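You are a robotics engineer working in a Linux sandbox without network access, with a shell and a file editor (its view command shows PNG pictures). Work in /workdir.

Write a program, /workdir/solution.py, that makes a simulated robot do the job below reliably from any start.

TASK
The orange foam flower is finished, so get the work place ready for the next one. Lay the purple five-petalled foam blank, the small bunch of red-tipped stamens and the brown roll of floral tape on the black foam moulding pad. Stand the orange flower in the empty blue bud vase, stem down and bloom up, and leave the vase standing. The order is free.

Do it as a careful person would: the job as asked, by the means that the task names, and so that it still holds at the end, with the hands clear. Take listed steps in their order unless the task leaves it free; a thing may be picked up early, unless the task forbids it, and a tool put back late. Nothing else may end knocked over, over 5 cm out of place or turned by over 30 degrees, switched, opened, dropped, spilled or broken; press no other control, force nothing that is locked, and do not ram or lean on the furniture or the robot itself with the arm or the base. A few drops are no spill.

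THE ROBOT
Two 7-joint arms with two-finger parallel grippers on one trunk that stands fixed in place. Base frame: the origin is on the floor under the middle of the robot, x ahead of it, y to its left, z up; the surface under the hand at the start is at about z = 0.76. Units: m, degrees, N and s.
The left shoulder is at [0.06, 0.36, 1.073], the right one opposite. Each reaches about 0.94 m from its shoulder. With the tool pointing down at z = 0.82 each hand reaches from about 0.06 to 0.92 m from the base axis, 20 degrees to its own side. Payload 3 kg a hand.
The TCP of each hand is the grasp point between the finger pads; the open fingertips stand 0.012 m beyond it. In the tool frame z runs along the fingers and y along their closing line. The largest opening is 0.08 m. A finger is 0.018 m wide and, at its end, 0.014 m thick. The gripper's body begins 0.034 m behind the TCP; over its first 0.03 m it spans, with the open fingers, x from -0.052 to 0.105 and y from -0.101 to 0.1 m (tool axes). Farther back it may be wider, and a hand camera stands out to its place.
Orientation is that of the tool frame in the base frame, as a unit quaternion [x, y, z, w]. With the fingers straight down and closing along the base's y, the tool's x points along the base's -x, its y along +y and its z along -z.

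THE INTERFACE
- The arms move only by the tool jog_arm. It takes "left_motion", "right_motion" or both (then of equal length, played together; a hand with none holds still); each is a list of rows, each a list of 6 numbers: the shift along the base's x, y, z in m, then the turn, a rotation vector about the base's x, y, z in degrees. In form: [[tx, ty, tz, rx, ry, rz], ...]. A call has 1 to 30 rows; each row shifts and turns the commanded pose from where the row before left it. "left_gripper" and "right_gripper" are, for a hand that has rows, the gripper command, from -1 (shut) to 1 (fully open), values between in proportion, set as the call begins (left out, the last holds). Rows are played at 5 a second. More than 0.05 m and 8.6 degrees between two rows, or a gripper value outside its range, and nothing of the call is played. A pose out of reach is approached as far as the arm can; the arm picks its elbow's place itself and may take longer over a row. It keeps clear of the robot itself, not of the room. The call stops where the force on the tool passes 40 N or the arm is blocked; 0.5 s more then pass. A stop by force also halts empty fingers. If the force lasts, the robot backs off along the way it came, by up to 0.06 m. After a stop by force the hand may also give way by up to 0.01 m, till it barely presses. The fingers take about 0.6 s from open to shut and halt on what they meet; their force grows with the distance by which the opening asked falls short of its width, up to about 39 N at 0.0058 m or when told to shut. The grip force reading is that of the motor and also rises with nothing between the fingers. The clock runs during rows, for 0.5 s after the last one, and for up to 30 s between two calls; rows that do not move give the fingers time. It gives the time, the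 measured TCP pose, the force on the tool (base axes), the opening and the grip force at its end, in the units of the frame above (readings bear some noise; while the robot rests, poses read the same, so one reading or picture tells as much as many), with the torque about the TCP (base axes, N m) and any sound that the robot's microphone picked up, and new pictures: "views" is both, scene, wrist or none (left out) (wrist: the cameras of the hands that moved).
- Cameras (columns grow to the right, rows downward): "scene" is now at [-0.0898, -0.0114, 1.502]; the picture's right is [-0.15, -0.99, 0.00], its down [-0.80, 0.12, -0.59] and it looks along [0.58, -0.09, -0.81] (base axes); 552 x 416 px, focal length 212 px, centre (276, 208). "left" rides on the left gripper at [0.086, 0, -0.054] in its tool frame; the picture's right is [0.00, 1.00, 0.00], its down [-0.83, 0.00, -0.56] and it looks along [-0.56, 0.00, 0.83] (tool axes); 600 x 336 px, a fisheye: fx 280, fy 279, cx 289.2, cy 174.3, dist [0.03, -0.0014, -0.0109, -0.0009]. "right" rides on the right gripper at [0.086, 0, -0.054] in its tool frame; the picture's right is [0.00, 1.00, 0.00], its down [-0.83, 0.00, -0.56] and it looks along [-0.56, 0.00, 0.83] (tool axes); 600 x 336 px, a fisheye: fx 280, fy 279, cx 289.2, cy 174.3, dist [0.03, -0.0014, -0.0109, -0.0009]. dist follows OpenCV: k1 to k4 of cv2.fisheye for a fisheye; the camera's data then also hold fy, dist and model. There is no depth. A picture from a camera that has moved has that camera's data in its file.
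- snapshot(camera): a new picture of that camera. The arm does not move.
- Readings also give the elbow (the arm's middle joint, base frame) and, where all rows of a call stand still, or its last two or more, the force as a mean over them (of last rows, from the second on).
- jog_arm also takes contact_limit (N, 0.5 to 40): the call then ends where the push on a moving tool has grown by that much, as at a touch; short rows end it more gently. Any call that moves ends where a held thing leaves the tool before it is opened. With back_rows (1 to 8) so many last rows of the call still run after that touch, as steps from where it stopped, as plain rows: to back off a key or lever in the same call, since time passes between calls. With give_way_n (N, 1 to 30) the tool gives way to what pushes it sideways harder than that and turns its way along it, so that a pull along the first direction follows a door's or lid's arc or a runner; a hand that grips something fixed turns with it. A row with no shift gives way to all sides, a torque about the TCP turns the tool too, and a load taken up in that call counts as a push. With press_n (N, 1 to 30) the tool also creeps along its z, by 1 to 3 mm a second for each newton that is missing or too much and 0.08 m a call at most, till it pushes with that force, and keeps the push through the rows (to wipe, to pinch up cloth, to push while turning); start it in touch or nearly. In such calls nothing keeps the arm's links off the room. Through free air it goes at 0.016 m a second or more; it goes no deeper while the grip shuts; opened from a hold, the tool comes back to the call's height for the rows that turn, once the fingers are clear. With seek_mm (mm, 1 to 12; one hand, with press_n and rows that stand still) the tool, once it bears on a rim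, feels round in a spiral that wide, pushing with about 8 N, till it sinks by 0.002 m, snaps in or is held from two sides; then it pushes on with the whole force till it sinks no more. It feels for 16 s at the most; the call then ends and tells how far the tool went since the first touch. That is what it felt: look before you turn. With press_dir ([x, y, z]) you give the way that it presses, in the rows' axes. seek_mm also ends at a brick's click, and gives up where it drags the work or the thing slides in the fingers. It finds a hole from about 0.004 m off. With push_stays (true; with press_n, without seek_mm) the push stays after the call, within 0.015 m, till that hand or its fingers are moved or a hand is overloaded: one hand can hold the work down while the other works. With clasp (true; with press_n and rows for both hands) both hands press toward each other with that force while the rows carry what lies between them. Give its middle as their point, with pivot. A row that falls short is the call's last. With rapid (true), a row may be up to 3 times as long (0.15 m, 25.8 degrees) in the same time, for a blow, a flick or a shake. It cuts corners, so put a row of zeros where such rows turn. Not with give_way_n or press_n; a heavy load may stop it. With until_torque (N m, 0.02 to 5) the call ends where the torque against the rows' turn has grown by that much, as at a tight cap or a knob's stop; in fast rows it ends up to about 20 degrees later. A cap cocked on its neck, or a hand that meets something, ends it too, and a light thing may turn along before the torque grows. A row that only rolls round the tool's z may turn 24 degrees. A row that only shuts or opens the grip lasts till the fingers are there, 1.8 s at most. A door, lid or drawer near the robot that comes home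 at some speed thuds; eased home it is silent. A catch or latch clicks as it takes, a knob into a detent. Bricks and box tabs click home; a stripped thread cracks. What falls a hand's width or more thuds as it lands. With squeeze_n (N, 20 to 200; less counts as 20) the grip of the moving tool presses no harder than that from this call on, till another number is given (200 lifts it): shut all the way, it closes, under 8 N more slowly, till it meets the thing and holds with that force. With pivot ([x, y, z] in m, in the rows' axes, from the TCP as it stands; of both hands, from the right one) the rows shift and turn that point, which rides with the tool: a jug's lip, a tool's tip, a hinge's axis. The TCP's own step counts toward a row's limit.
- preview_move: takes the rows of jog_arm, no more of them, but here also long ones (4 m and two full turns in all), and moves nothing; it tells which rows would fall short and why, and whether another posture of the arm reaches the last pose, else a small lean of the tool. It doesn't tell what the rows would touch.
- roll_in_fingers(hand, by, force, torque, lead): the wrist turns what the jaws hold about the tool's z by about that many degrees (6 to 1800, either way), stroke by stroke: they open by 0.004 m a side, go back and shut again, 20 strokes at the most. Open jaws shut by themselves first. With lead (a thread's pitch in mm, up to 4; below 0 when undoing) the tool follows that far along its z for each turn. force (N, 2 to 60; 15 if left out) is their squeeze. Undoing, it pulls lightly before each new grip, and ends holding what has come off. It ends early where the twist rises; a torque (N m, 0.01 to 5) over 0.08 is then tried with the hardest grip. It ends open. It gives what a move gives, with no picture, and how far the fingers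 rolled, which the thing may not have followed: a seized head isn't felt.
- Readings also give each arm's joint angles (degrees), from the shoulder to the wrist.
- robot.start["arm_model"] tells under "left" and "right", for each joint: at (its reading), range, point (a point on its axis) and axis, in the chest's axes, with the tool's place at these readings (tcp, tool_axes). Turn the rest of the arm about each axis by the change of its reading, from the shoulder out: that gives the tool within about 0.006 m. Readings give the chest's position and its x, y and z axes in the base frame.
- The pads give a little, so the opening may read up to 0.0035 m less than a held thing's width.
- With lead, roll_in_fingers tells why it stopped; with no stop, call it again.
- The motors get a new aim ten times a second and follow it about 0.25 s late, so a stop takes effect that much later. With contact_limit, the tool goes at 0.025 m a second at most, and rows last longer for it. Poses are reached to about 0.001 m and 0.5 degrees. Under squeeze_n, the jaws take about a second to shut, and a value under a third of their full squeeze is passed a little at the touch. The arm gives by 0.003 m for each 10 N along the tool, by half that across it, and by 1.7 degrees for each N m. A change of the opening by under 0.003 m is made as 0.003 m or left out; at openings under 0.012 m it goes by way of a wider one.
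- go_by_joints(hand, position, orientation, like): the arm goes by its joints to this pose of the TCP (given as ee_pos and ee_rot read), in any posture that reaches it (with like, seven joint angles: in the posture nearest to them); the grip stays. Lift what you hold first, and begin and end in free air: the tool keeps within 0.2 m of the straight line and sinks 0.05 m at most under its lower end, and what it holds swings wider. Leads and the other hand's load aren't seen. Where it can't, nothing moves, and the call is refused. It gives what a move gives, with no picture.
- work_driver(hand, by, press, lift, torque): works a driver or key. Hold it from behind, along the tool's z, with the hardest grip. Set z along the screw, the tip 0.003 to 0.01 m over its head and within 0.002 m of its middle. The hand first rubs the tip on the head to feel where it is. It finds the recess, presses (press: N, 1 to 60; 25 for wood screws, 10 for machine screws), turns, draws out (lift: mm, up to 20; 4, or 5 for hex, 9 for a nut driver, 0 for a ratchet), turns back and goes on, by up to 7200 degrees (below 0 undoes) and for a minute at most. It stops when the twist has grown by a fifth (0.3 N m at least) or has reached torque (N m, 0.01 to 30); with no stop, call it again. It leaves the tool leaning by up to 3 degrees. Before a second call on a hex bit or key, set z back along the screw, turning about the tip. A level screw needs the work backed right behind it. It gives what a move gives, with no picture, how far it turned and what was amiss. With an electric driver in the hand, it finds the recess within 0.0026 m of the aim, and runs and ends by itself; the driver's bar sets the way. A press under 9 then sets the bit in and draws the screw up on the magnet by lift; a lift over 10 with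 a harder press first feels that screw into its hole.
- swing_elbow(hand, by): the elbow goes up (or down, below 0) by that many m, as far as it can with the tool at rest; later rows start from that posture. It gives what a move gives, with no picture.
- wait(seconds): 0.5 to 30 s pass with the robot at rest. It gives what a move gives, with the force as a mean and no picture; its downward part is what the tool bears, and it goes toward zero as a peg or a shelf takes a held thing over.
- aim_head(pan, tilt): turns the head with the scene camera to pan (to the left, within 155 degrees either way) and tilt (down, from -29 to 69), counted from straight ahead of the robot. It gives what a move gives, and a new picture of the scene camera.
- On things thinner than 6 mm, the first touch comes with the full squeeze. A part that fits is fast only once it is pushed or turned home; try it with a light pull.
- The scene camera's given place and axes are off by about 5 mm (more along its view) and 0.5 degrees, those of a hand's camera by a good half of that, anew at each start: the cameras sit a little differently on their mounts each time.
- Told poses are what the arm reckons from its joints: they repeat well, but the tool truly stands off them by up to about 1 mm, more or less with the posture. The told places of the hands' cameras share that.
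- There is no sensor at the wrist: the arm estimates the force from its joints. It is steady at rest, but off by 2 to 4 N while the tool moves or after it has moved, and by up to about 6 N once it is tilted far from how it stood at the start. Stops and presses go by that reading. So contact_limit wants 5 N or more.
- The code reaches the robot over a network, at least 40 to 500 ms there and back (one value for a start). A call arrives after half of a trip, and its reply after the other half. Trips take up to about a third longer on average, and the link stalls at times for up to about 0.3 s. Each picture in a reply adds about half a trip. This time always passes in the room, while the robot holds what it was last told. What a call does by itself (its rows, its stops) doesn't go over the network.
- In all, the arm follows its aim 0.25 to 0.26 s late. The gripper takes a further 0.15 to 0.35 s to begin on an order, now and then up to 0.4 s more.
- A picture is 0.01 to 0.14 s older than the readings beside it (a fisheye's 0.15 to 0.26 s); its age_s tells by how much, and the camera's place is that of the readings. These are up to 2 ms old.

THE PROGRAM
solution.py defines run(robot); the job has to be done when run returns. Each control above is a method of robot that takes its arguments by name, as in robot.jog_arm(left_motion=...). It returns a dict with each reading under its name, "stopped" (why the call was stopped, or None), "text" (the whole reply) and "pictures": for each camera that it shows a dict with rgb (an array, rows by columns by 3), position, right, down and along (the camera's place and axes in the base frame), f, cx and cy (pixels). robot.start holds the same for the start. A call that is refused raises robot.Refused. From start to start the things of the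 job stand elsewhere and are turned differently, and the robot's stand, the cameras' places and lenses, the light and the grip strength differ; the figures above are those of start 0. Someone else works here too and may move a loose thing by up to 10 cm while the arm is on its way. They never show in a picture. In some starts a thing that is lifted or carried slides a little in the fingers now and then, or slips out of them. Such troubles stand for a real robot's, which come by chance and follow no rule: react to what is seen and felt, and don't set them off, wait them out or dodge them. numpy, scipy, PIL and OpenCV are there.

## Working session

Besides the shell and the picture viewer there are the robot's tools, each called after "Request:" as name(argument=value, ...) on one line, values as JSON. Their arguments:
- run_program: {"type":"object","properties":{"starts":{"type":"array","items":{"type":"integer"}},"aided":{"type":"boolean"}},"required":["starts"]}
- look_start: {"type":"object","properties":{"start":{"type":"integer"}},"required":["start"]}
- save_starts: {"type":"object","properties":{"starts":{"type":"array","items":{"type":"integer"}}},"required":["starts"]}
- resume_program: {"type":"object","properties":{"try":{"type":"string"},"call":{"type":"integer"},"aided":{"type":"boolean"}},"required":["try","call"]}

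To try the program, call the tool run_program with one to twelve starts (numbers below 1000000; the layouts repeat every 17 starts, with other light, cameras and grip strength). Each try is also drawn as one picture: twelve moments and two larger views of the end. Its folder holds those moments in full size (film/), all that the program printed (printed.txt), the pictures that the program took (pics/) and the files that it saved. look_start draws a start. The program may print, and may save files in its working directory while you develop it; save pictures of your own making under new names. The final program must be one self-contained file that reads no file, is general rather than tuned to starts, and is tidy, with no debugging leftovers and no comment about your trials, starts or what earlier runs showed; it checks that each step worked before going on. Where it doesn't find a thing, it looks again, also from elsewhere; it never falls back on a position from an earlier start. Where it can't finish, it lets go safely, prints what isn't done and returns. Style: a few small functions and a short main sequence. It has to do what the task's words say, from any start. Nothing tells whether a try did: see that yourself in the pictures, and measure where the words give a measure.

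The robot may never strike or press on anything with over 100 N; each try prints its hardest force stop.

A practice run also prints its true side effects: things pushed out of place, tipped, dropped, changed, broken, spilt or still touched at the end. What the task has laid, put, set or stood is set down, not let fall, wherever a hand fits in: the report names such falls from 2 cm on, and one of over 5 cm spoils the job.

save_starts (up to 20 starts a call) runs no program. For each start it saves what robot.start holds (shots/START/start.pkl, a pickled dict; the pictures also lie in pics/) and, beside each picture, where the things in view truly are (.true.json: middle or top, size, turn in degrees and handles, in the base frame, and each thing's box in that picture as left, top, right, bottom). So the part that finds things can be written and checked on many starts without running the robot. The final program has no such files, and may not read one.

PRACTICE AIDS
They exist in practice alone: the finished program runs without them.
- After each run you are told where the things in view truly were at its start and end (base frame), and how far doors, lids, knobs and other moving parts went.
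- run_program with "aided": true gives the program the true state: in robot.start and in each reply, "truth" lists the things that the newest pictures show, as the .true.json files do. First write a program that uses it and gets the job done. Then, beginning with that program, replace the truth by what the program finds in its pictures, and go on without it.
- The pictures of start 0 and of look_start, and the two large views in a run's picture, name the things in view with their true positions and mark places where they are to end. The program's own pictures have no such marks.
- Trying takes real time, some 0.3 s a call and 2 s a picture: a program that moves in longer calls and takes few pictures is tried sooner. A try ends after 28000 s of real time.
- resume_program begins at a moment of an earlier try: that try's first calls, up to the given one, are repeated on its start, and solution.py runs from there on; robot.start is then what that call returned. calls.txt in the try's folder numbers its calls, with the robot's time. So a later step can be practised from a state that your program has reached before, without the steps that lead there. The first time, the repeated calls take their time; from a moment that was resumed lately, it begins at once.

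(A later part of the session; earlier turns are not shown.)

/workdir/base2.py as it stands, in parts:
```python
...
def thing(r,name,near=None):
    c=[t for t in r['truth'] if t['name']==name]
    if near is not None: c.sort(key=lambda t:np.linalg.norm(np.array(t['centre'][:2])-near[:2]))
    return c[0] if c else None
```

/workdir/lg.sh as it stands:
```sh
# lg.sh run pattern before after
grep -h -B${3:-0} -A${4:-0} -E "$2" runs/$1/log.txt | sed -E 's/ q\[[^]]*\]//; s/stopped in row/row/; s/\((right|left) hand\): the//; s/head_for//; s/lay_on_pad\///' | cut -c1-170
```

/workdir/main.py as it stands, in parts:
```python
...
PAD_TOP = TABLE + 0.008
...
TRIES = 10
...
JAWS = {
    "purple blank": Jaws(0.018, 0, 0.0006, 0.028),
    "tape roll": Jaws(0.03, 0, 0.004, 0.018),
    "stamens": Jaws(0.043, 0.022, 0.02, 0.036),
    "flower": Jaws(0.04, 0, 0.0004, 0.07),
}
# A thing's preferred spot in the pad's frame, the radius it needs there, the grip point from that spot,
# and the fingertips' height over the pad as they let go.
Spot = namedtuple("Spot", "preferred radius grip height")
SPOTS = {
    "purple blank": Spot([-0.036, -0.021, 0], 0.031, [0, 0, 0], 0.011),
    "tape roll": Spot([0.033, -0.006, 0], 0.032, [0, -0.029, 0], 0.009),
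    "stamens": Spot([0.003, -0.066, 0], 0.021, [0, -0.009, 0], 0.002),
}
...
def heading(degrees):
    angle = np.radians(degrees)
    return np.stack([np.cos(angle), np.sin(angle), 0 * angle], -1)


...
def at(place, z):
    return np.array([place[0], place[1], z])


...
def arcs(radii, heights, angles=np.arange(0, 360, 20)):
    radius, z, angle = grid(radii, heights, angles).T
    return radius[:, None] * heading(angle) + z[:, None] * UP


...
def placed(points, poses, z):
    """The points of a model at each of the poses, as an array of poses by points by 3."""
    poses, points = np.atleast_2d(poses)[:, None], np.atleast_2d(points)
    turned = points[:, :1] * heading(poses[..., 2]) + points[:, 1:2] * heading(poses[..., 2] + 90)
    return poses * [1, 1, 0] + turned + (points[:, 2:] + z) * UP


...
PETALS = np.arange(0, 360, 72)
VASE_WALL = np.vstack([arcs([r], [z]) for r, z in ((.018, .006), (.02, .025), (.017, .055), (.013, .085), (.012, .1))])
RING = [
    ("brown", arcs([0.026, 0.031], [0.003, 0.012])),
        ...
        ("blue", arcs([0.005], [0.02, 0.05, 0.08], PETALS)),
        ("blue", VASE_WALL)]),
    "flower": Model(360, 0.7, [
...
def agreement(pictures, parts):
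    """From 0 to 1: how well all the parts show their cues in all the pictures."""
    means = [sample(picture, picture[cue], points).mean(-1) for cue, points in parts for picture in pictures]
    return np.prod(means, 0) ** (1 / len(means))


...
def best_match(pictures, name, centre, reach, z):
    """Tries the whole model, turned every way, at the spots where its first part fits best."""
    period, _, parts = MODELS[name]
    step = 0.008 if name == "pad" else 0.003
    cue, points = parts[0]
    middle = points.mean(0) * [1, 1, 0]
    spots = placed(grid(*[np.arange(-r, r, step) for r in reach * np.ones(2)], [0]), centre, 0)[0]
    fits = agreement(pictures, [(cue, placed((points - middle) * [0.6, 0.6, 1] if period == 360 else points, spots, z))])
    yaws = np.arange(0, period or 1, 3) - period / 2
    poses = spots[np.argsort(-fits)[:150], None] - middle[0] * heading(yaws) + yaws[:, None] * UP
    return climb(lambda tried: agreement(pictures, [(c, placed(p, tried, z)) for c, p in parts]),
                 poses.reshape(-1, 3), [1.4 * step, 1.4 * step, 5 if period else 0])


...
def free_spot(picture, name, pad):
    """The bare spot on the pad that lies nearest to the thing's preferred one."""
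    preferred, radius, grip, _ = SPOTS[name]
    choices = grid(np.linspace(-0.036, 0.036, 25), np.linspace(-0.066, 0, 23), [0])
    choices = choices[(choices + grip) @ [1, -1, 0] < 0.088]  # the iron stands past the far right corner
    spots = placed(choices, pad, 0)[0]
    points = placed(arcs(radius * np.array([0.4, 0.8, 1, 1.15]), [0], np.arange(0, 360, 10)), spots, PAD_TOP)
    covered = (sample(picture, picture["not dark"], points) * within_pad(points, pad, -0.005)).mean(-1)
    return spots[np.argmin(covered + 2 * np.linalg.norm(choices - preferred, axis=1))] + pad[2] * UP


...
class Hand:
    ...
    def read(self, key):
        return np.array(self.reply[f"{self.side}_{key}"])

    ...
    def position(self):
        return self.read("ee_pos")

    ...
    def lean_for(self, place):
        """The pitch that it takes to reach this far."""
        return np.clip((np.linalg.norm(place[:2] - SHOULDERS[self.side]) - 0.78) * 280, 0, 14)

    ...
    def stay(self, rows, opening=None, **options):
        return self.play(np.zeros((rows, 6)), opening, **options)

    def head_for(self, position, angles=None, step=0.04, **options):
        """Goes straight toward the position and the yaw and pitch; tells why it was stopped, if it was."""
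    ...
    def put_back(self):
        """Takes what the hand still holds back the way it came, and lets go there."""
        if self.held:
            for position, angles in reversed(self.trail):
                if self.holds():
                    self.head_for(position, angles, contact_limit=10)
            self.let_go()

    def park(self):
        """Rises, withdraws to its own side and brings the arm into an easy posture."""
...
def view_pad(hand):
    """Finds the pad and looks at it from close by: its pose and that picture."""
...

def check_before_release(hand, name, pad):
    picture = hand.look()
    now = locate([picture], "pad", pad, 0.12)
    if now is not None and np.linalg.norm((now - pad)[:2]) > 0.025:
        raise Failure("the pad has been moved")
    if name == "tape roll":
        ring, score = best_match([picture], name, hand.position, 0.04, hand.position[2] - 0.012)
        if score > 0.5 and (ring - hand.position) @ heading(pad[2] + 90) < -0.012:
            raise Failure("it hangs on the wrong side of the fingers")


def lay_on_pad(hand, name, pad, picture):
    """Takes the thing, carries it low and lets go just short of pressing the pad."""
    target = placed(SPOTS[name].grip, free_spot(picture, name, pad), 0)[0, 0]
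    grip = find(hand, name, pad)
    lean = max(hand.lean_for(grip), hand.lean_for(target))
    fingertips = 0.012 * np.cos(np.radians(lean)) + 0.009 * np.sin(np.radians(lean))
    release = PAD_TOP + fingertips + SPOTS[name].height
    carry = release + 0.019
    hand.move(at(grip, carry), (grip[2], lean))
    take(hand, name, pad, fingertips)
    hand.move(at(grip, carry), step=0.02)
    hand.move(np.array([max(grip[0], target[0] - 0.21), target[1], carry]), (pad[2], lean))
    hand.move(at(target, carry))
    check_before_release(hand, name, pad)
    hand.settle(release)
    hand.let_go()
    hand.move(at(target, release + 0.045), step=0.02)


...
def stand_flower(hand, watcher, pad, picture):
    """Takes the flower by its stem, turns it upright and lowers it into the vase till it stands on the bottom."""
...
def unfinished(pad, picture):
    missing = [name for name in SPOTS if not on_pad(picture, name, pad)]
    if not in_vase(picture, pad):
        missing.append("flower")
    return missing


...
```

Request:
resume_program(try="044_start130", call=54, aided=true)

```text
start 130: the program ran to its end; ended at 84 s after 5 calls; force stops 0; side effects: none; picture: runs/045_start130/film.png
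truly, at the start (base frame, m): floral tape roll middle [0.551, -0.18, 0.766], turned -107.0 degrees; moulding pad middle [0.807, -0.153, 0.766]; foam flower blank middle [0.6, -0.25, 0.76], its own corners [[0.576, -0.269, 0.76], [0.61, -0.278, 0.76], [0.63, -0.245, 0.76], [0.601, -0.221, 0.76]], 100% lying open; stamen bunch middle [0.568, -0.461, 0.763], turned -124.0 degrees; foam flower middle [0.628, 0.023, 0.775], turned -90.0 degrees; blue bud vase top [0.757, 0.007, 0.768], turned -98.0 degrees; foam leaf middle [0.736, 0.21, 0.764], its own corners [[0.725, 0.233, 0.764], [0.721, 0.192, 0.764], [0.742, 0.187, 0.764], [0.755, 0.227, 0.764]], 100% lying open; foam leaf middle [0.735, 0.312, 0.764], its own corners [[0.717, 0.33, 0.764], [0.727, 0.29, 0.764], [0.748, 0.292, 0.764], [0.747, 0.334, 0.764]], 100% lying open; blank tray middle [0.775, 0.26, 0.767], turned -90.0 degrees; bud vase middle [0.757, 0.007, 0.812], turned -98.0 degrees; foam flower blank middle [0.811, 0.26, 0.764], its own corners [[0.781, 0.256, 0.764], [0.805, 0.231, 0.764], [0.839, 0.249, 0.764], [0.827, 0.284, 0.764]], 100% lying open; foam flower blank middle [0.811, 0.334, 0.764], its own corners [[0.783, 0.346, 0.764], [0.791, 0.312, 0.764], [0.83, 0.31, 0.764], [0.837, 0.346, 0.764]], 100% lying open; foam flower blank middle [0.733, -0.305, 0.763], its own corners [[0.702, -0.306, 0.763], [0.724, -0.333, 0.763], [0.76, -0.319, 0.763], [0.752, -0.283, 0.763]], 100% lying open; ball tool middle [0.923, 0.24, 0.77], turned 90.0 degrees; foam flower blank middle [0.791, -0.11, 0.769], its own corners [[0.764, -0.098, 0.769], [0.772, -0.132, 0.769], [0.81, -0.134, 0.769], [0.818, -0.098, 0.769]], 100% lying open
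truly, at the end (base frame, m): floral tape roll middle [0.842, -0.159, 0.774], turned -92.0 degrees; moulding pad middle [0.772, -0.12, 0.766]; foam flower blank middle [0.734, -0.148, 0.773], its own corners [[0.712, -0.162, 0.773], [0.742, -0.171, 0.774], [0.764, -0.144, 0.77], [0.731, -0.123, 0.773]], 94% lying open; stamen bunch middle [0.568, -0.461, 0.763], turned -124.0 degrees; foam flower middle [0.628, 0.023, 0.775], turned -90.0 degrees; blue bud vase top [0.757, 0.007, 0.768], turned -98.0 degrees; cutting mat middle [0.875, -0.2, 0.761], turned -90.0 degrees; loose tape end middle [0.914, -0.131, 0.773], its own corners [[0.933, -0.187, 0.763], [0.948, -0.146, 0.774], [0.947, -0.145, 0.763], [0.923, -0.19, 0.763]], 93% lying open; floral tape roll middle [0.918, -0.131, 0.768], turned -90.0 degrees; foam flower blank middle [0.754, -0.077, 0.769], its own corners [[0.725, -0.068, 0.769], [0.737, -0.101, 0.769], [0.775, -0.099, 0.769], [0.779, -0.062, 0.769]], 100% lying open; ball tool middle [0.995, -0.17, 0.768], turned -39.0 degrees; iron middle [0.936, -0.386, 0.858], turned -63.0 degrees; foam flower blank middle [0.733, -0.305, 0.763], its own corners [[0.702, -0.306, 0.763], [0.724, -0.333, 0.763], [0.76, -0.319, 0.763], [0.752, -0.283, 0.763]], 100% lying open; stamen bunch middle [0.934, -0.063, 0.766], turned -90.0 degrees; finished foam flower middle [0.923, 0.006, 0.773], turned -90.0 degrees; mobile phone middle [1.023, -0.118, 0.766], turned -90.0 degrees
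start [ 0.8458 -0.1868  0.8082] [ 0.8 -0.7 -0.6] 0.008 [ 0.844 -0.159  0.799  3.     0.791] [ 0.807  -0.1538  0.765 ] [0.766 0.766 0.765 0.763]
settle [ 0.8458 -0.1863  0.7904] [ 0.4 -1.1  1.2] 0.008 [ 0.845 -0.158  0.777  6.     0.767] [ 0.7868 -0.1342  0.765 ] [0.766 0.766 0.765 0.763]
open [ 0.8457 -0.1863  0.7896] [0.5 0.5 0.4] 0.018 [ 0.842 -0.159  0.774  1.     0.768] [ 0.772  -0.1198  0.765 ] [0.766 0.766 0.765 0.763]
wait [ 0.8457 -0.1863  0.7896] [0.5 0.4 0.4] 0.018 [ 0.842 -0.159  0.774  1.     0.768] [ 0.772  -0.1198  0.765 ] [0.766 0.766 0.765 0.763]
up [ 0.8454 -0.1868  0.8349] [ 0.4  1.  -1.1] 0.018 [ 0.842 -0.159  0.774  1.     0.768] [ 0.772  -0.1198  0.765 ] [0.766 0.766 0.765 0.763]
```

```bash
cd /workdir; cat > exp.py <<'E'

def st(r):
    S={}
    for x in r.get('truth') or []:
        if 'centre' not in x: continue
        C=np.array(x['centre'])
        if x['name']=='moulding pad': S['pad']=np.array(x['corners'])
        if x['name']=='floral tape roll' and abs(C[2]-0.768)>0.002 : S['t']=np.r_[C,x['tilt'],x['foot_top_z'][0]]
    return S
def run(robot):
    R=Hand(robot,'right'); out=[]; rng=np.random.default_rng(1); S=st(robot.start)
    try:
        for k in range(48):
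            d=[0.016,0.013,0.010][k%3]
            c=S['pad']; e=c[0]-c[3]; yaw=np.degrees(np.arctan2(e[1],e[0])); lean=R.lean_for(R.position)
            T=placed([0.034+rng.uniform(-.005,.005),-0.035+rng.uniform(-.005,.005),0],at(c.mean(0),yaw),0)[0,0]
            hang=R.position[2]-S['t'][2]
            R.head_for(at(T,0.774+d+hang),(yaw,lean),step=0.005); A=st(R.reply)
            R.stay(4,0.018); R.stay(1); B=st(R.reply)
            g=B['t'][:3]-0.029*heading(yaw+90)
            R.head_for(at(g,0.80),opening=0.03); R.head_for(at(g,0.785),step=0.004); R.stay(5,0); R.head_for(at(g,0.808),step=0.01); C=st(R.reply)
            out.append(f"d{1000*(A['t'][2]-0.774):.0f} tilt{A['t'][3]:.0f} low{1000*np.abs(A['pad']-S['pad']).max():.0f} REL{1000*np.abs(B['pad']-A['pad']).max():.0f} ring{(1000*(B['t']-A['t'])[:2]).round()} z{B['t'][2]} pick{1000*np.abs(C['pad']-B['pad']).max():.0f} o{R.read('opening')}"); S=C
    finally:
        open('out.txt','w').write('\n'.join(out)+'\n'); robot.aim_head(pan=150,tilt=-20)
E
cat main.py hook.py exp.py > solution.py
```

```text
(no output)
```

Request:
resume_program(try="044_start130", call=54, aided=true)

```text
start 130: the program ran to its end; ended at 540 s after 337 calls; force stops 0; side effects: none; picture: runs/046_start130/film.png
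truly, at the start (base frame, m): floral tape roll middle [0.551, -0.18, 0.766], turned -107.0 degrees; moulding pad middle [0.807, -0.153, 0.766]; foam flower blank middle [0.6, -0.25, 0.76], its own corners [[0.576, -0.269, 0.76], [0.61, -0.278, 0.76], [0.63, -0.245, 0.76], [0.601, -0.221, 0.76]], 100% lying open; stamen bunch middle [0.568, -0.461, 0.763], turned -124.0 degrees; foam flower middle [0.628, 0.023, 0.775], turned -90.0 degrees; blue bud vase top [0.757, 0.007, 0.768], turned -98.0 degrees; foam leaf middle [0.736, 0.21, 0.764], its own corners [[0.725, 0.233, 0.764], [0.721, 0.192, 0.764], [0.742, 0.187, 0.764], [0.755, 0.227, 0.764]], 100% lying open; foam leaf middle [0.735, 0.312, 0.764], its own corners [[0.717, 0.33, 0.764], [0.727, 0.29, 0.764], [0.748, 0.292, 0.764], [0.747, 0.334, 0.764]], 100% lying open; blank tray middle [0.775, 0.26, 0.767], turned -90.0 degrees; bud vase middle [0.757, 0.007, 0.812], turned -98.0 degrees; foam flower blank middle [0.811, 0.26, 0.764], its own corners [[0.781, 0.256, 0.764], [0.805, 0.231, 0.764], [0.839, 0.249, 0.764], [0.827, 0.284, 0.764]], 100% lying open; foam flower blank middle [0.811, 0.334, 0.764], its own corners [[0.783, 0.346, 0.764], [0.791, 0.312, 0.764], [0.83, 0.31, 0.764], [0.837, 0.346, 0.764]], 100% lying open; foam flower blank middle [0.733, -0.305, 0.763], its own corners [[0.702, -0.306, 0.763], [0.724, -0.333, 0.763], [0.76, -0.319, 0.763], [0.752, -0.283, 0.763]], 100% lying open; ball tool middle [0.923, 0.24, 0.77], turned 90.0 degrees; foam flower blank middle [0.791, -0.11, 0.769], its own corners [[0.764, -0.098, 0.769], [0.772, -0.132, 0.769], [0.81, -0.134, 0.769], [0.818, -0.098, 0.769]], 100% lying open
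truly, at the end (base frame, m): floral tape roll middle [0.816, -0.117, 0.775], turned 26.0 degrees; moulding pad middle [0.812, -0.154, 0.766]; foam flower blank middle [0.773, -0.179, 0.772], its own corners [[0.748, -0.186, 0.773], [0.774, -0.203, 0.774], [0.803, -0.183, 0.77], [0.777, -0.154, 0.773]], 94% lying open; stamen bunch middle [0.568, -0.461, 0.763], turned -124.0 degrees; foam flower middle [0.628, 0.023, 0.775], turned -90.0 degrees; blue bud vase top [0.757, 0.007, 0.768], turned -98.0 degrees; foam flower blank middle [0.809, -0.108, 0.77], its own corners [[0.781, -0.097, 0.769], [0.793, -0.132, 0.769], [0.83, -0.13, 0.774], [0.834, -0.093, 0.769]], 100% lying open; floral tape roll middle [0.918, -0.131, 0.768], turned -90.0 degrees; loose tape end middle [0.919, -0.132, 0.773], its own corners [[0.931, -0.188, 0.763], [0.948, -0.146, 0.774], [0.947, -0.145, 0.763], [0.92, -0.19, 0.763]], 95% lying open; cutting mat middle [0.875, -0.2, 0.761], turned -90.0 degrees; stamen bunch middle [0.934, -0.063, 0.766], turned -90.0 degrees; finished foam flower middle [0.923, 0.006, 0.773], turned -90.0 degrees; bud vase middle [0.757, 0.007, 0.812], turned -98.0 degrees; ball tool middle [0.995, -0.17, 0.768], turned -39.0 degrees; mobile phone middle [1.023, -0.118, 0.766], turned -90.0 degrees; foam flower blank middle [0.733, -0.305, 0.763], its own corners [[0.702, -0.306, 0.763], [0.724, -0.333, 0.763], [0.76, -0.319, 0.763], [0.752, -0.283, 0.763]], 100% lying open
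```

```bash
cd /workdir; cat runs/046*/out.txt | paste - - -
```

```text
d15 tilt3 low0 REL0 ring[1. 0.] z0.775 pick4 o0.0084	d13 tilt1 low0 REL0 ring[0. 0.] z0.775 pick2 o0.0084	d11 tilt1 low0 REL0 ring[0. 0.] z0.775 pick6 o0.0084
d18 tilt0 low0 REL0 ring[2. 0.] z0.775 pick2 o0.0084	d15 tilt2 low0 REL1 ring[1. 0.] z0.775 pick2 o0.0084	d10 tilt1 low0 REL0 ring[0. 0.] z0.775 pick2 o0.0084
d16 tilt1 low0 REL0 ring[0. 0.] z0.775 pick1 o0.0084	d13 tilt2 low0 REL0 ring[-1.  0.] z0.775 pick2 o0.0084	d11 tilt1 low0 REL0 ring[-1.  0.] z0.775 pick1 o0.0084
d16 tilt0 low0 REL0 ring[ 0. -1.] z0.775 pick2 o0.0084	d13 tilt0 low0 REL0 ring[1. 1.] z0.775 pick2 o0.0084	d9 tilt2 low0 REL0 ring[0. 0.] z0.775 pick1 o0.0084
d16 tilt0 low0 REL0 ring[0. 0.] z0.775 pick2 o0.0084	d14 tilt1 low0 REL0 ring[0. 0.] z0.775 pick3 o0.0084	d11 tilt1 low0 REL1 ring[ 0. -1.] z0.775 pick1 o0.0084
d17 tilt2 low0 REL1 ring[-1.  0.] z0.775 pick1 o0.0084	d12 tilt1 low0 REL0 ring[0. 0.] z0.775 pick0 o0.0084	d11 tilt1 low0 REL0 ring[0. 0.] z0.775 pick1 o0.0084
d17 tilt1 low0 REL0 ring[2. 0.] z0.775 pick2 o0.0084	d13 tilt1 low0 REL0 ring[-1.  0.] z0.775 pick193 o0.0084	d12 tilt1 low0 REL0 ring[0. 1.] z0.775 pick1 o0.0
d1 tilt1 low0 REL0 ring[0. 0.] z0.775 pick0 o0.0	d1 tilt1 low0 REL0 ring[0. 0.] z0.775 pick0 o0.0	d1 tilt1 low0 REL0 ring[0. 0.] z0.775 pick0 o0.0
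d1 tilt1 low0 REL0 ring[0. 0.] z0.775 pick0 o0.0	d1 tilt1 low0 REL0 ring[0. 0.] z0.775 pick0 o0.0	d1 tilt1 low0 REL0 ring[0. 0.] z0.775 pick0 o0.0
d1 tilt1 low0 REL0 ring[0. 0.] z0.775 pick0 o0.0	d1 tilt1 low0 REL0 ring[0. 0.] z0.775 pick0 o0.0	d1 tilt1 low0 REL0 ring[0. 0.] z0.775 pick0 o0.0
d1 tilt1 low0 REL0 ring[0. 0.] z0.775 pick0 o0.0	d1 tilt1 low0 REL0 ring[0. 0.] z0.775 pick0 o0.0	d1 tilt1 low0 REL0 ring[0. 0.] z0.775 pick0 o0.0
d1 tilt1 low0 REL0 ring[0. 0.] z0.775 pick0 o0.0	d1 tilt1 low0 REL0 ring[0. 0.] z0.775 pick0 o0.0	d1 tilt1 low0 REL0 ring[0. 0.] z0.775 pick0 o0.0
d1 tilt1 low0 REL0 ring[0. 0.] z0.775 pick0 o0.0	d1 tilt1 low0 REL0 ring[0. 0.] z0.775 pick0 o0.0	d1 tilt1 low0 REL0 ring[0. 0.] z0.775 pick0 o0.0
d1 tilt1 low0 REL0 ring[0. 0.] z0.775 pick0 o0.0	d1 tilt1 low0 REL0 ring[0. 0.] z0.775 pick0 o0.0	d1 tilt1 low0 REL0 ring[0. 0.] z0.775 pick194 o0.0
d1 tilt1 low0 REL0 ring[0. 0.] z0.775 pick194 o0.0084	d16 tilt7 low0 REL0 ring[-1. -2.] z0.775 pick0 o0.0	d1 tilt1 low0 REL0 ring[0. 0.] z0.775 pick0 o0.0
d1 tilt1 low0 REL0 ring[0. 0.] z0.775 pick3 o0.0	d1 tilt1 low0 REL0 ring[0. 0.] z0.775 pick0 o0.0	d1 tilt1 low0 REL0 ring[0. 0.] z0.775 pick0 o0.0
```

```bash
cd /workdir; python3 - <<'E'
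s=open('main.py').read()
def rep(a,b):
    global s
    assert s.count(a)==1,a
    s=s.replace(a,b)
rep('''# and the fingertips' height over the pad as they let go.
Spot = namedtuple("Spot", "preferred radius grip height")''','''# and the fingertips' heights over the pad as they carry it and as they let go.
Spot = namedtuple("Spot", "preferred radius grip carry release")''')
rep("0.031, [0, 0, 0], 0.011)","0.031, [0, 0, 0], 0.03, 0.011)")
rep("[0, -0.029, 0], 0.009)","[0, -0.029, 0], 0.03, 0.015)")
rep("[0, -0.009, 0], 0.002)","[0, -0.009, 0], 0.021, 0.002)")
rep("preferred, radius, grip, _ = SPOTS[name]","preferred, radius, grip, *_ = SPOTS[name]")
rep('''    release = PAD_TOP + fingertips + SPOTS[name].height
    carry = release + 0.019
''','''    carry, release = PAD_TOP + fingertips + np.array([SPOTS[name].carry, SPOTS[name].release])
''')
open('main.py','w').write(s)
E
sh lg.sh 044_start129 "PIC 18 " 0 14; sh lg.sh 044_start129 "PIC 36 " 0 16;  python3 - <<'E'
import pickle,numpy as np,cv2
ims=[]
P=pickle.load(open(f'/workdir/runs/044_start129/data.pkl','rb'))
for i in (18,19,36,37):
    print(P[i][0]); ims.append(P[i][1]['rgb'])
cv2.imwrite('/workdir/v/b.png',cv2.cvtColor(np.vstack([np.hstack(ims[:2]),np.hstack(ims[2:])]),cv2.COLOR_RGB2BGR))
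E
```

```text
PIC 18 hover_over
   stamens [0.6233, -0.1473, 27.975] 0.96
132 r move/ [0.6469, -0.1351, 0.8013] a[28.  0.] F[-2.8, -1.2, 0.8] o0.043 0.0  
133 r take/touch/ [0.6472, -0.1358, 0.7755] a[28.  0.] F[-2.7, 0.2, 0.8] o0.043 0.1  
135 r take/touch/ [0.6467, -0.135, 0.7744] a[28.  0.] F[-0.9, 0.1, 1.0] o0.043 0.0 STOP row 5  force on the tool changed by as much as was asked; the commanded pose now l
136 r take/touch/ [0.6468, -0.1351, 0.7744] a[28.  0.] F[-0.7, 0.0, 0.8] o0.043 0.1 STOP row 3  force on the tool changed by as much as was asked; the commanded pose now 
138 r take/grip/stay [0.6468, -0.1351, 0.7745] a[28.  0.] F[-1.0, 0.2, 1.1] o0.0266 25.3  
139 r move/ [0.6465, -0.1347, 0.8008] a[28.  0.] F[-0.1, -0.5, -0.5] o0.0266 24.8  
141 r move/ [0.6461, -0.1334, 0.8012] a[5. 0.] F[-1.7, -1.3, 1.5] o0.0266 25.7  
142 r move/ [0.7624, -0.1336, 0.8008] a[ 5. -0.] F[-3.7, -1.9, 0.3] o0.0266 25.5  
PIC 19 check_before_release
   pad [0.7555, -0.0585, 5.375] 0.85
144 r settle/ [0.7627, -0.1332, 0.7823] a[5. 0.] F[-1.3, -0.3, 2.2] o0.0266 24.9  
146 r let_go/stay [0.7627, -0.1332, 0.7823] a[5. 0.] F[-1.4, -0.2, 2.1] o0.0366 0.0  
147 r move/ [0.7626, -0.1329, 0.8266] a[5. 0.] F[-1.4, -0.8, 0.9] o0.0366 0.1  
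PIC 36 hover_over
   stamens [0.7444, -0.1437, 0.8] 0.91
   stamens on the pad [0.7482, -0.1587, 53.8761] 1.00
254 r move/ [0.7631, -0.1373, 0.7996] a[54. -0.] F[-2.4, -2.1, 0.8] o0.043 0.0  
256 r take/settle/ [0.7626, -0.1382, 0.7816] a[54. -0.] F[-2.9, 1.3, 1.9] o0.043 0.0  
258 r take/grip/stay [0.7626, -0.1384, 0.7817] a[54. -0.] F[-2.9, 1.4, 2.0] o0.0266 25.1  
259 r move/ [0.7637, -0.1374, 0.8007] a[54.  0.] F[-1.9, 0.6, 0.9] o0.0266 25.1  
262 r move/ [0.7639, -0.1234, 0.8009] a[ 5. -0.] F[-2.4, -0.2, 0.0] o0.0266 25.0  
262 r move/ [0.762, -0.1237, 0.8007] a[ 5. -0.] F[-0.9, -0.2, 1.0] o0.0266 25.7  
PIC 37 check_before_release
   pad [0.7551, -0.0568, 5.4625] 0.89
265 r settle/ [0.7627, -0.1235, 0.7812] a[ 4. -0.] F[-2.0, 1.0, 1.9] o0.0266 24.7  
266 r run/settle [0.7625, -0.1234, 0.7827] a[ 4. -0.] F[-0.9, 1.2, 0.8] o0.0266 25.6  
266 r run/settle [0.7625, -0.1234, 0.7825] a[ 4. -0.] F[-0.9, 1.2, 0.8] o0.0266 25.1  
268 r let_go/stay [0.7625, -0.1234, 0.7825] a[ 4. -0.] F[-0.9, 1.2, 0.8] o0.0365 0.0  
269 r move/ [0.7623, -0.1236, 0.8263] a[ 4. -0.] F[-2.6, -0.2, 1.2] o0.0365 0.1  
271 r run/park/ [0.7622, -0.1236, 1.0507] a[ 4. -0.] F[-2.1, -1.2, 0.0] o0.0365 0.0  
hover_over
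check_before_release
hover_over
check_before_release
```

View /workdir/v/b.png

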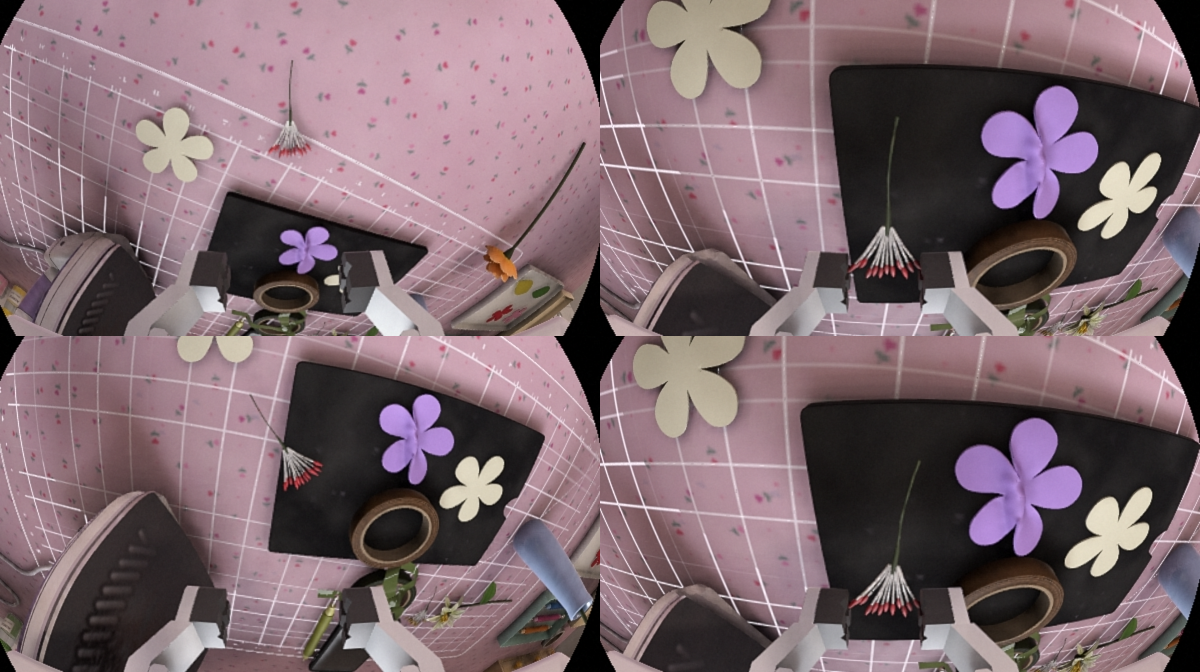

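```bash
cd /workdir; python3 - <<'E'
s=open('main.py').read()
def rep(a,b):
    global s
    assert s.count(a)==1,a
    s=s.replace(a,b)
rep('''def check_before_release(hand, name, pad):
    picture''','''def check_before_release(hand, name, pad):
    """Makes sure that the held thing will come down where it is meant to."""
    picture''')
rep('''    fits = agreement(pictures, [(cue, placed((points - middle) * [0.6, 0.6, 1] if period == 360 else points, spots, z))])
''','''    core = (points - middle) * [0.6, 0.6, 1] if period == 360 else points
    fits = agreement(pictures, [(cue, placed(core, spots, z))])
''')
rep('''VASE_WALL = np.vstack([arcs([r], [z]) for r, z in ((.018, .006), (.02, .025), (.017, .055), (.013, .085), (.012, .1))])
''','''VASE_PROFILE = [(0.018, 0.006), (0.02, 0.025), (0.017, 0.055), (0.013, 0.085), (0.012, 0.1)]
''')
rep('''("blue", VASE_WALL)])''','''("blue", np.vstack([arcs([radius], [z]) for radius, z in VASE_PROFILE]))])''')
i=s.index('def run(robot):')
s=s[:i]+'''def attempt(name, left, right, pad, picture):
    """One try at one thing. If it fails, both hands let go safely."""
    try:
        if name == "flower":
            stand_flower(left, right, pad, picture)
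        else:
            lay_on_pad(right, name, pad, picture)
    except (Failure, left.robot.Refused) as why:
        print(f"{name}: {why}")
        right.put_back()
        left.put_back()


def run(robot):
    left, right = Hand(robot, "left"), Hand(robot, "right")
    tries = dict.fromkeys(JAWS, 0)
    missing = list(JAWS)
    try:
        while True:
            right.park()
            left.park()
            pad, picture = view_pad(right)
            missing = unfinished(pad, picture)
            name = min(missing, key=lambda thing: tries[thing] // 2, default=None)  # two tries each, in turn
            if name is None or tries[name] == TRIES:
                break
            tries[name] += 1
            attempt(name, left, right, pad, picture)
    except (Failure, robot.Refused) as why:
        print(why)
    right.park()
    print("Not done: " + ", ".join(missing) if missing else "All done.")
'''
open('main.py','w').write(s)
E
awk 'length>120{print FILENAME": "FNR": "length}' main.py; python3 - <<'E'
import ast,re
s=open('/workdir/main.py').read(); t=ast.parse(s)
names=[n.name for n in ast.walk(t) if isinstance(n,(ast.FunctionDef,ast.ClassDef))]+[x.id for n in t.body if isinstance(n,ast.Assign) for x in n.targets if isinstance(x,ast.Name)]
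print([n for n in names if len(re.findall(r'\b'+n+r'\b',s))<2])
for c in re.findall(r'^        "([a-z ]+)": (?:np|ramp)',s,re.M): print(c,len(re.findall('"(not )?'+c+'"',s)),end='; ')
E
python3 -c "import main"; sed -n '/^# The job/,$p' main.py; cp main.py solution.py
```

```text
['run', '__init__']
purple 5; pink or purple 3; blue 3; orange 4; brown 4; red 3; pale 4; dark 5; stem 3; wire 2; # The job

def view_pad(hand):
    """Finds the pad and looks at it from close by: its pose and that picture."""
    for view in grid([0.58, 0.7], [-0.08, -0.3, 0.12], [0]):
        hand.head_for(at(view, HIGH), (0, 0))
        pad = locate([hand.look()], "pad", view + [0.15, 0, 0], 0.22)
        if pad is not None:
            hand.head_for(at(pad, HIGH - 0.02) - [0.05, 0, 0], (0, 0))
            picture = hand.look()
            pad = locate([picture], "pad", pad, 0.12)
        if pad is not None:
            return pad, picture
    raise Failure("the pad is nowhere to be seen")


def grip_pose(name, pose, picture):
    """Where, and with which yaw, the hand takes the thing."""
    if name == "flower":
        return at(pose, (pose[2] + 135) % 360 - 135)
    if name == "stamens":  # across the tips of the fan, from either end
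        return at(pose + 0.026 * heading(pose[2]), (pose[2] + 60) % 180 - 60)
    yaw = clearest_yaw(picture, name, pose)
    return at(placed(SPOTS[name].grip, at(pose, yaw), 0)[0, 0], yaw)


def hover_over(hand, name, pose, grip, pad):
    """Looks from close above, following the thing if it was moved: the grip pose, or None."""
    for _ in range(3):
        angles = grip[2], hand.lean_for(grip)
        hand.move(at(grip, hand.position[2]), angles)
        hand.move(at(grip, TABLE + (0.18 if name == "flower" else 0.11)), angles, opening=JAWS[name].wide)
        picture, earlier = hand.look(), pose
        pose = locate([picture], name, earlier, 0.13)
        if pose is None:
            return None
        if name in SPOTS and within_pad(pose, pad, 0):
            pose, _ = best_match([picture], name + " on the pad", pose, 0.02, PAD_TOP)
        grip = grip_pose(name, pose, picture)
        if np.linalg.norm((pose - earlier)[:2]) < 0.02:
            return grip
    return None


def find(hand, name, pad):
    """Searches the table, from the front of the pad outward, and ends over the thing: the grip pose."""
    sideways = [0.15, 0.35, -0.05] if hand.side == "left" else [-0.08, -0.33, 0.06]
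    for view in grid([-0.26, -0.1], sideways, [0]) + at(pad, 0):
        hand.head_for(at(hand.position, max(hand.position[2], HIGH - 0.03)))
        hand.head_for(at(view, HIGH - 0.03), (0, -12), opening=0.08)
        picture = hand.look()
        pose = locate([picture], name, view, 0.2)
        if pose is not None and pose[0] < pad[0] + 0.09:  # other stamens and tape lie behind the pad
            grip = hover_over(hand, name, pose, grip_pose(name, pose, picture), pad)
            if grip is not None:
                return grip
    raise Failure("it is nowhere to be seen")


def take(hand, name, pad, fingertips):
    """Lowers the hand, whose fingertips are this far below the TCP, and shuts it on the thing."""
    across = (JAWS[name].wide / 2 + 0.007) * heading(hand.angles()[0] + 90)
    over_pad = any(within_pad(hand.position + side * across, pad, 0.008) for side in (1, -1))
    if name == "purple blank":  # too thin to take by its edge: pinch up a fold
        hand.touch((PAD_TOP if over_pad else TABLE) + fingertips + 0.001)
        hand.stay(2, press_n=6)
        hand.grip(name, press_n=6)
    elif over_pad:  # the soft pad shifts when it is pressed
        hand.settle(PAD_TOP + fingertips + 0.0013)
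        hand.grip(name)
    else:
        hand.touch(TABLE + fingertips)
        hand.grip(name)


def check_before_release(hand, name, pad):
    """Makes sure that the held thing will come down where it is meant to."""
    picture = hand.look()
    now = locate([picture], "pad", pad, 0.12)
    if now is not None and np.linalg.norm((now - pad)[:2]) > 0.025:
        raise Failure("the pad has been moved")
    if name == "tape roll":
        ring, score = best_match([picture], name, hand.position, 0.04, hand.position[2] - 0.012)
        if score > 0.5 and (ring - hand.position) @ heading(pad[2] + 90) < -0.012:
            raise Failure("it hangs on the wrong side of the fingers")


def lay_on_pad(hand, name, pad, picture):
    """Takes the thing, carries it low and lets go just short of pressing the pad."""
    target = placed(SPOTS[name].grip, free_spot(picture, name, pad), 0)[0, 0]
    grip = find(hand, name, pad)
    lean = max(hand.lean_for(grip), hand.lean_for(target))
    fingertips = 0.012 * np.cos(np.radians(lean)) + 0.009 * np.sin(np.radians(lean))
    carry, release = PAD_TOP + fingertips + np.array([SPOTS[name].carry, SPOTS[name].release])
    hand.move(at(grip, carry), (grip[2], lean))
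    take(hand, name, pad, fingertips)
    hand.move(at(grip, carry), step=0.02)
    hand.move(np.array([max(grip[0], target[0] - 0.21), target[1], carry]), (pad[2], lean))
    hand.move(at(target, carry))
    check_before_release(hand, name, pad)
    hand.settle(release)
    hand.let_go()
    hand.move(at(target, release + 0.045), step=0.02)


def side_views(hand, vase):
    """Two pictures of the vase and the space above it, from different sides."""
    pictures = []
    for yaw in (75, 30):
        camera = at(vase, VASE_MOUTH + 0.215) - 0.28 * heading(yaw)
        hand.move(camera - attitude(yaw, 25).apply(CAMERA_ON_TOOL), (yaw, 25))
        pictures.append(hand.look())
    return pictures


def thread_stem(hand, watcher, vase):
    """Lines the stem up with the vase and dips it, till the other hand's camera shows its end inside the mouth."""
    hover = hand.position[2]
    for _ in range(8):
        pictures = side_views(watcher, vase)
        vase, end = locate(pictures, "vase", vase, 0.13), stem_end(pictures, hand.position)
        if vase is None or end is None:
            break
        miss = at(vase - end, 0)
        if end[2] < VASE_MOUTH - 0.01 and np.linalg.norm(miss) < 0.009:
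            return
        yaw, pitch = hand.angles()
        ahead = (end - hand.position) @ heading(yaw)
        swing = ahead if abs(ahead) > 0.008 else 0
        if np.linalg.norm(miss) > 0.03:
            watcher.move(watcher.position - 0.1 * heading(30))
        hand.move(at(hand.position, hover))
        hand.move(hand.position + miss + swing * heading(yaw), (yaw, pitch - np.degrees(np.arctan2(swing, STEM))))
        if np.linalg.norm(miss) < 0.003 and abs(ahead) < 0.012:
            hand.trail.append((hand.position, hand.angles()))
            hand.head_for(at(hand.position, VASE_MOUTH + STEM - 0.02), contact_limit=6)
    raise Failure("its stem could not be lined up with the vase")


def stand_flower(hand, watcher, pad, picture):
    """Takes the flower by its stem, turns it upright and lowers it into the vase till it stands on the bottom."""
    vase = locate([picture], "vase", pad + BESIDE_PAD, 0.22)
    if vase is None:
        vase = locate(side_views(watcher, pad + BESIDE_PAD), "vase", pad + BESIDE_PAD, 0.25)
    if vase is None:
        raise Failure("the vase is nowhere to be seen")
    watcher.park()
    grip = find(hand, "flower", pad)
    hand.move(at(grip, TABLE + 0.07), (grip[2], 0))
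    hand.head_for(at(grip, TABLE + 0.021), contact_limit=7)
    if hand.position[2] > TABLE + 0.035:
        raise Failure("something is in the hand's way")
    hand.grip("flower")
    hand.move(at(grip, TABLE + 0.06) - [0.03, 0, 0], step=0.02)
    upright, hover = (-80, 82), VASE_MOUTH + STEM + 0.035
    hand.move(at(grip, hover - 0.03) - [0.03, 0, 0], (upright[0], 0))  # turning first keeps the wrist from flipping
    hand.move(at(grip, hover) + [0, 0.06, 0], upright)
    hand.move(at(vase, hover))
    watcher.move(np.array([0.45, -0.25, HIGH + 0.03]), (30, 25))
    thread_stem(hand, watcher, vase)
    hand.head_for(at(hand.position, TABLE + STEM - 0.025), contact_limit=6)
    if hand.position[2] > TABLE + STEM + 0.035:
        raise Failure("its stem does not go into the vase")
    hand.let_go()
    hand.move(hand.position + attitude(*hand.angles()).apply([0, 0, -0.08]), step=0.02)


def unfinished(pad, picture):
    missing = [name for name in SPOTS if not on_pad(picture, name, pad)]
    if not in_vase(picture, pad):
        missing.append("flower")
    return missing


def attempt(name, left, right, pad, picture):
    """One try at one thing. If it fails, both hands let go safely."""
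    try:
        if name == "flower":
            stand_flower(left, right, pad, picture)
        else:
            lay_on_pad(right, name, pad, picture)
    except (Failure, left.robot.Refused) as why:
        print(f"{name}: {why}")
        right.put_back()
        left.put_back()


def run(robot):
    left, right = Hand(robot, "left"), Hand(robot, "right")
    tries = dict.fromkeys(JAWS, 0)
    missing = list(JAWS)
    try:
        while True:
            right.park()
            left.park()
            pad, picture = view_pad(right)
            missing = unfinished(pad, picture)
            name = min(missing, key=lambda thing: tries[thing] // 2, default=None)  # two tries each, in turn
            if name is None or tries[name] == TRIES:
                break
            tries[name] += 1
            attempt(name, left, right, pad, picture)
    except (Failure, robot.Refused) as why:
        print(why)
    right.park()
    print("Not done: " + ", ".join(missing) if missing else "All done.")
```

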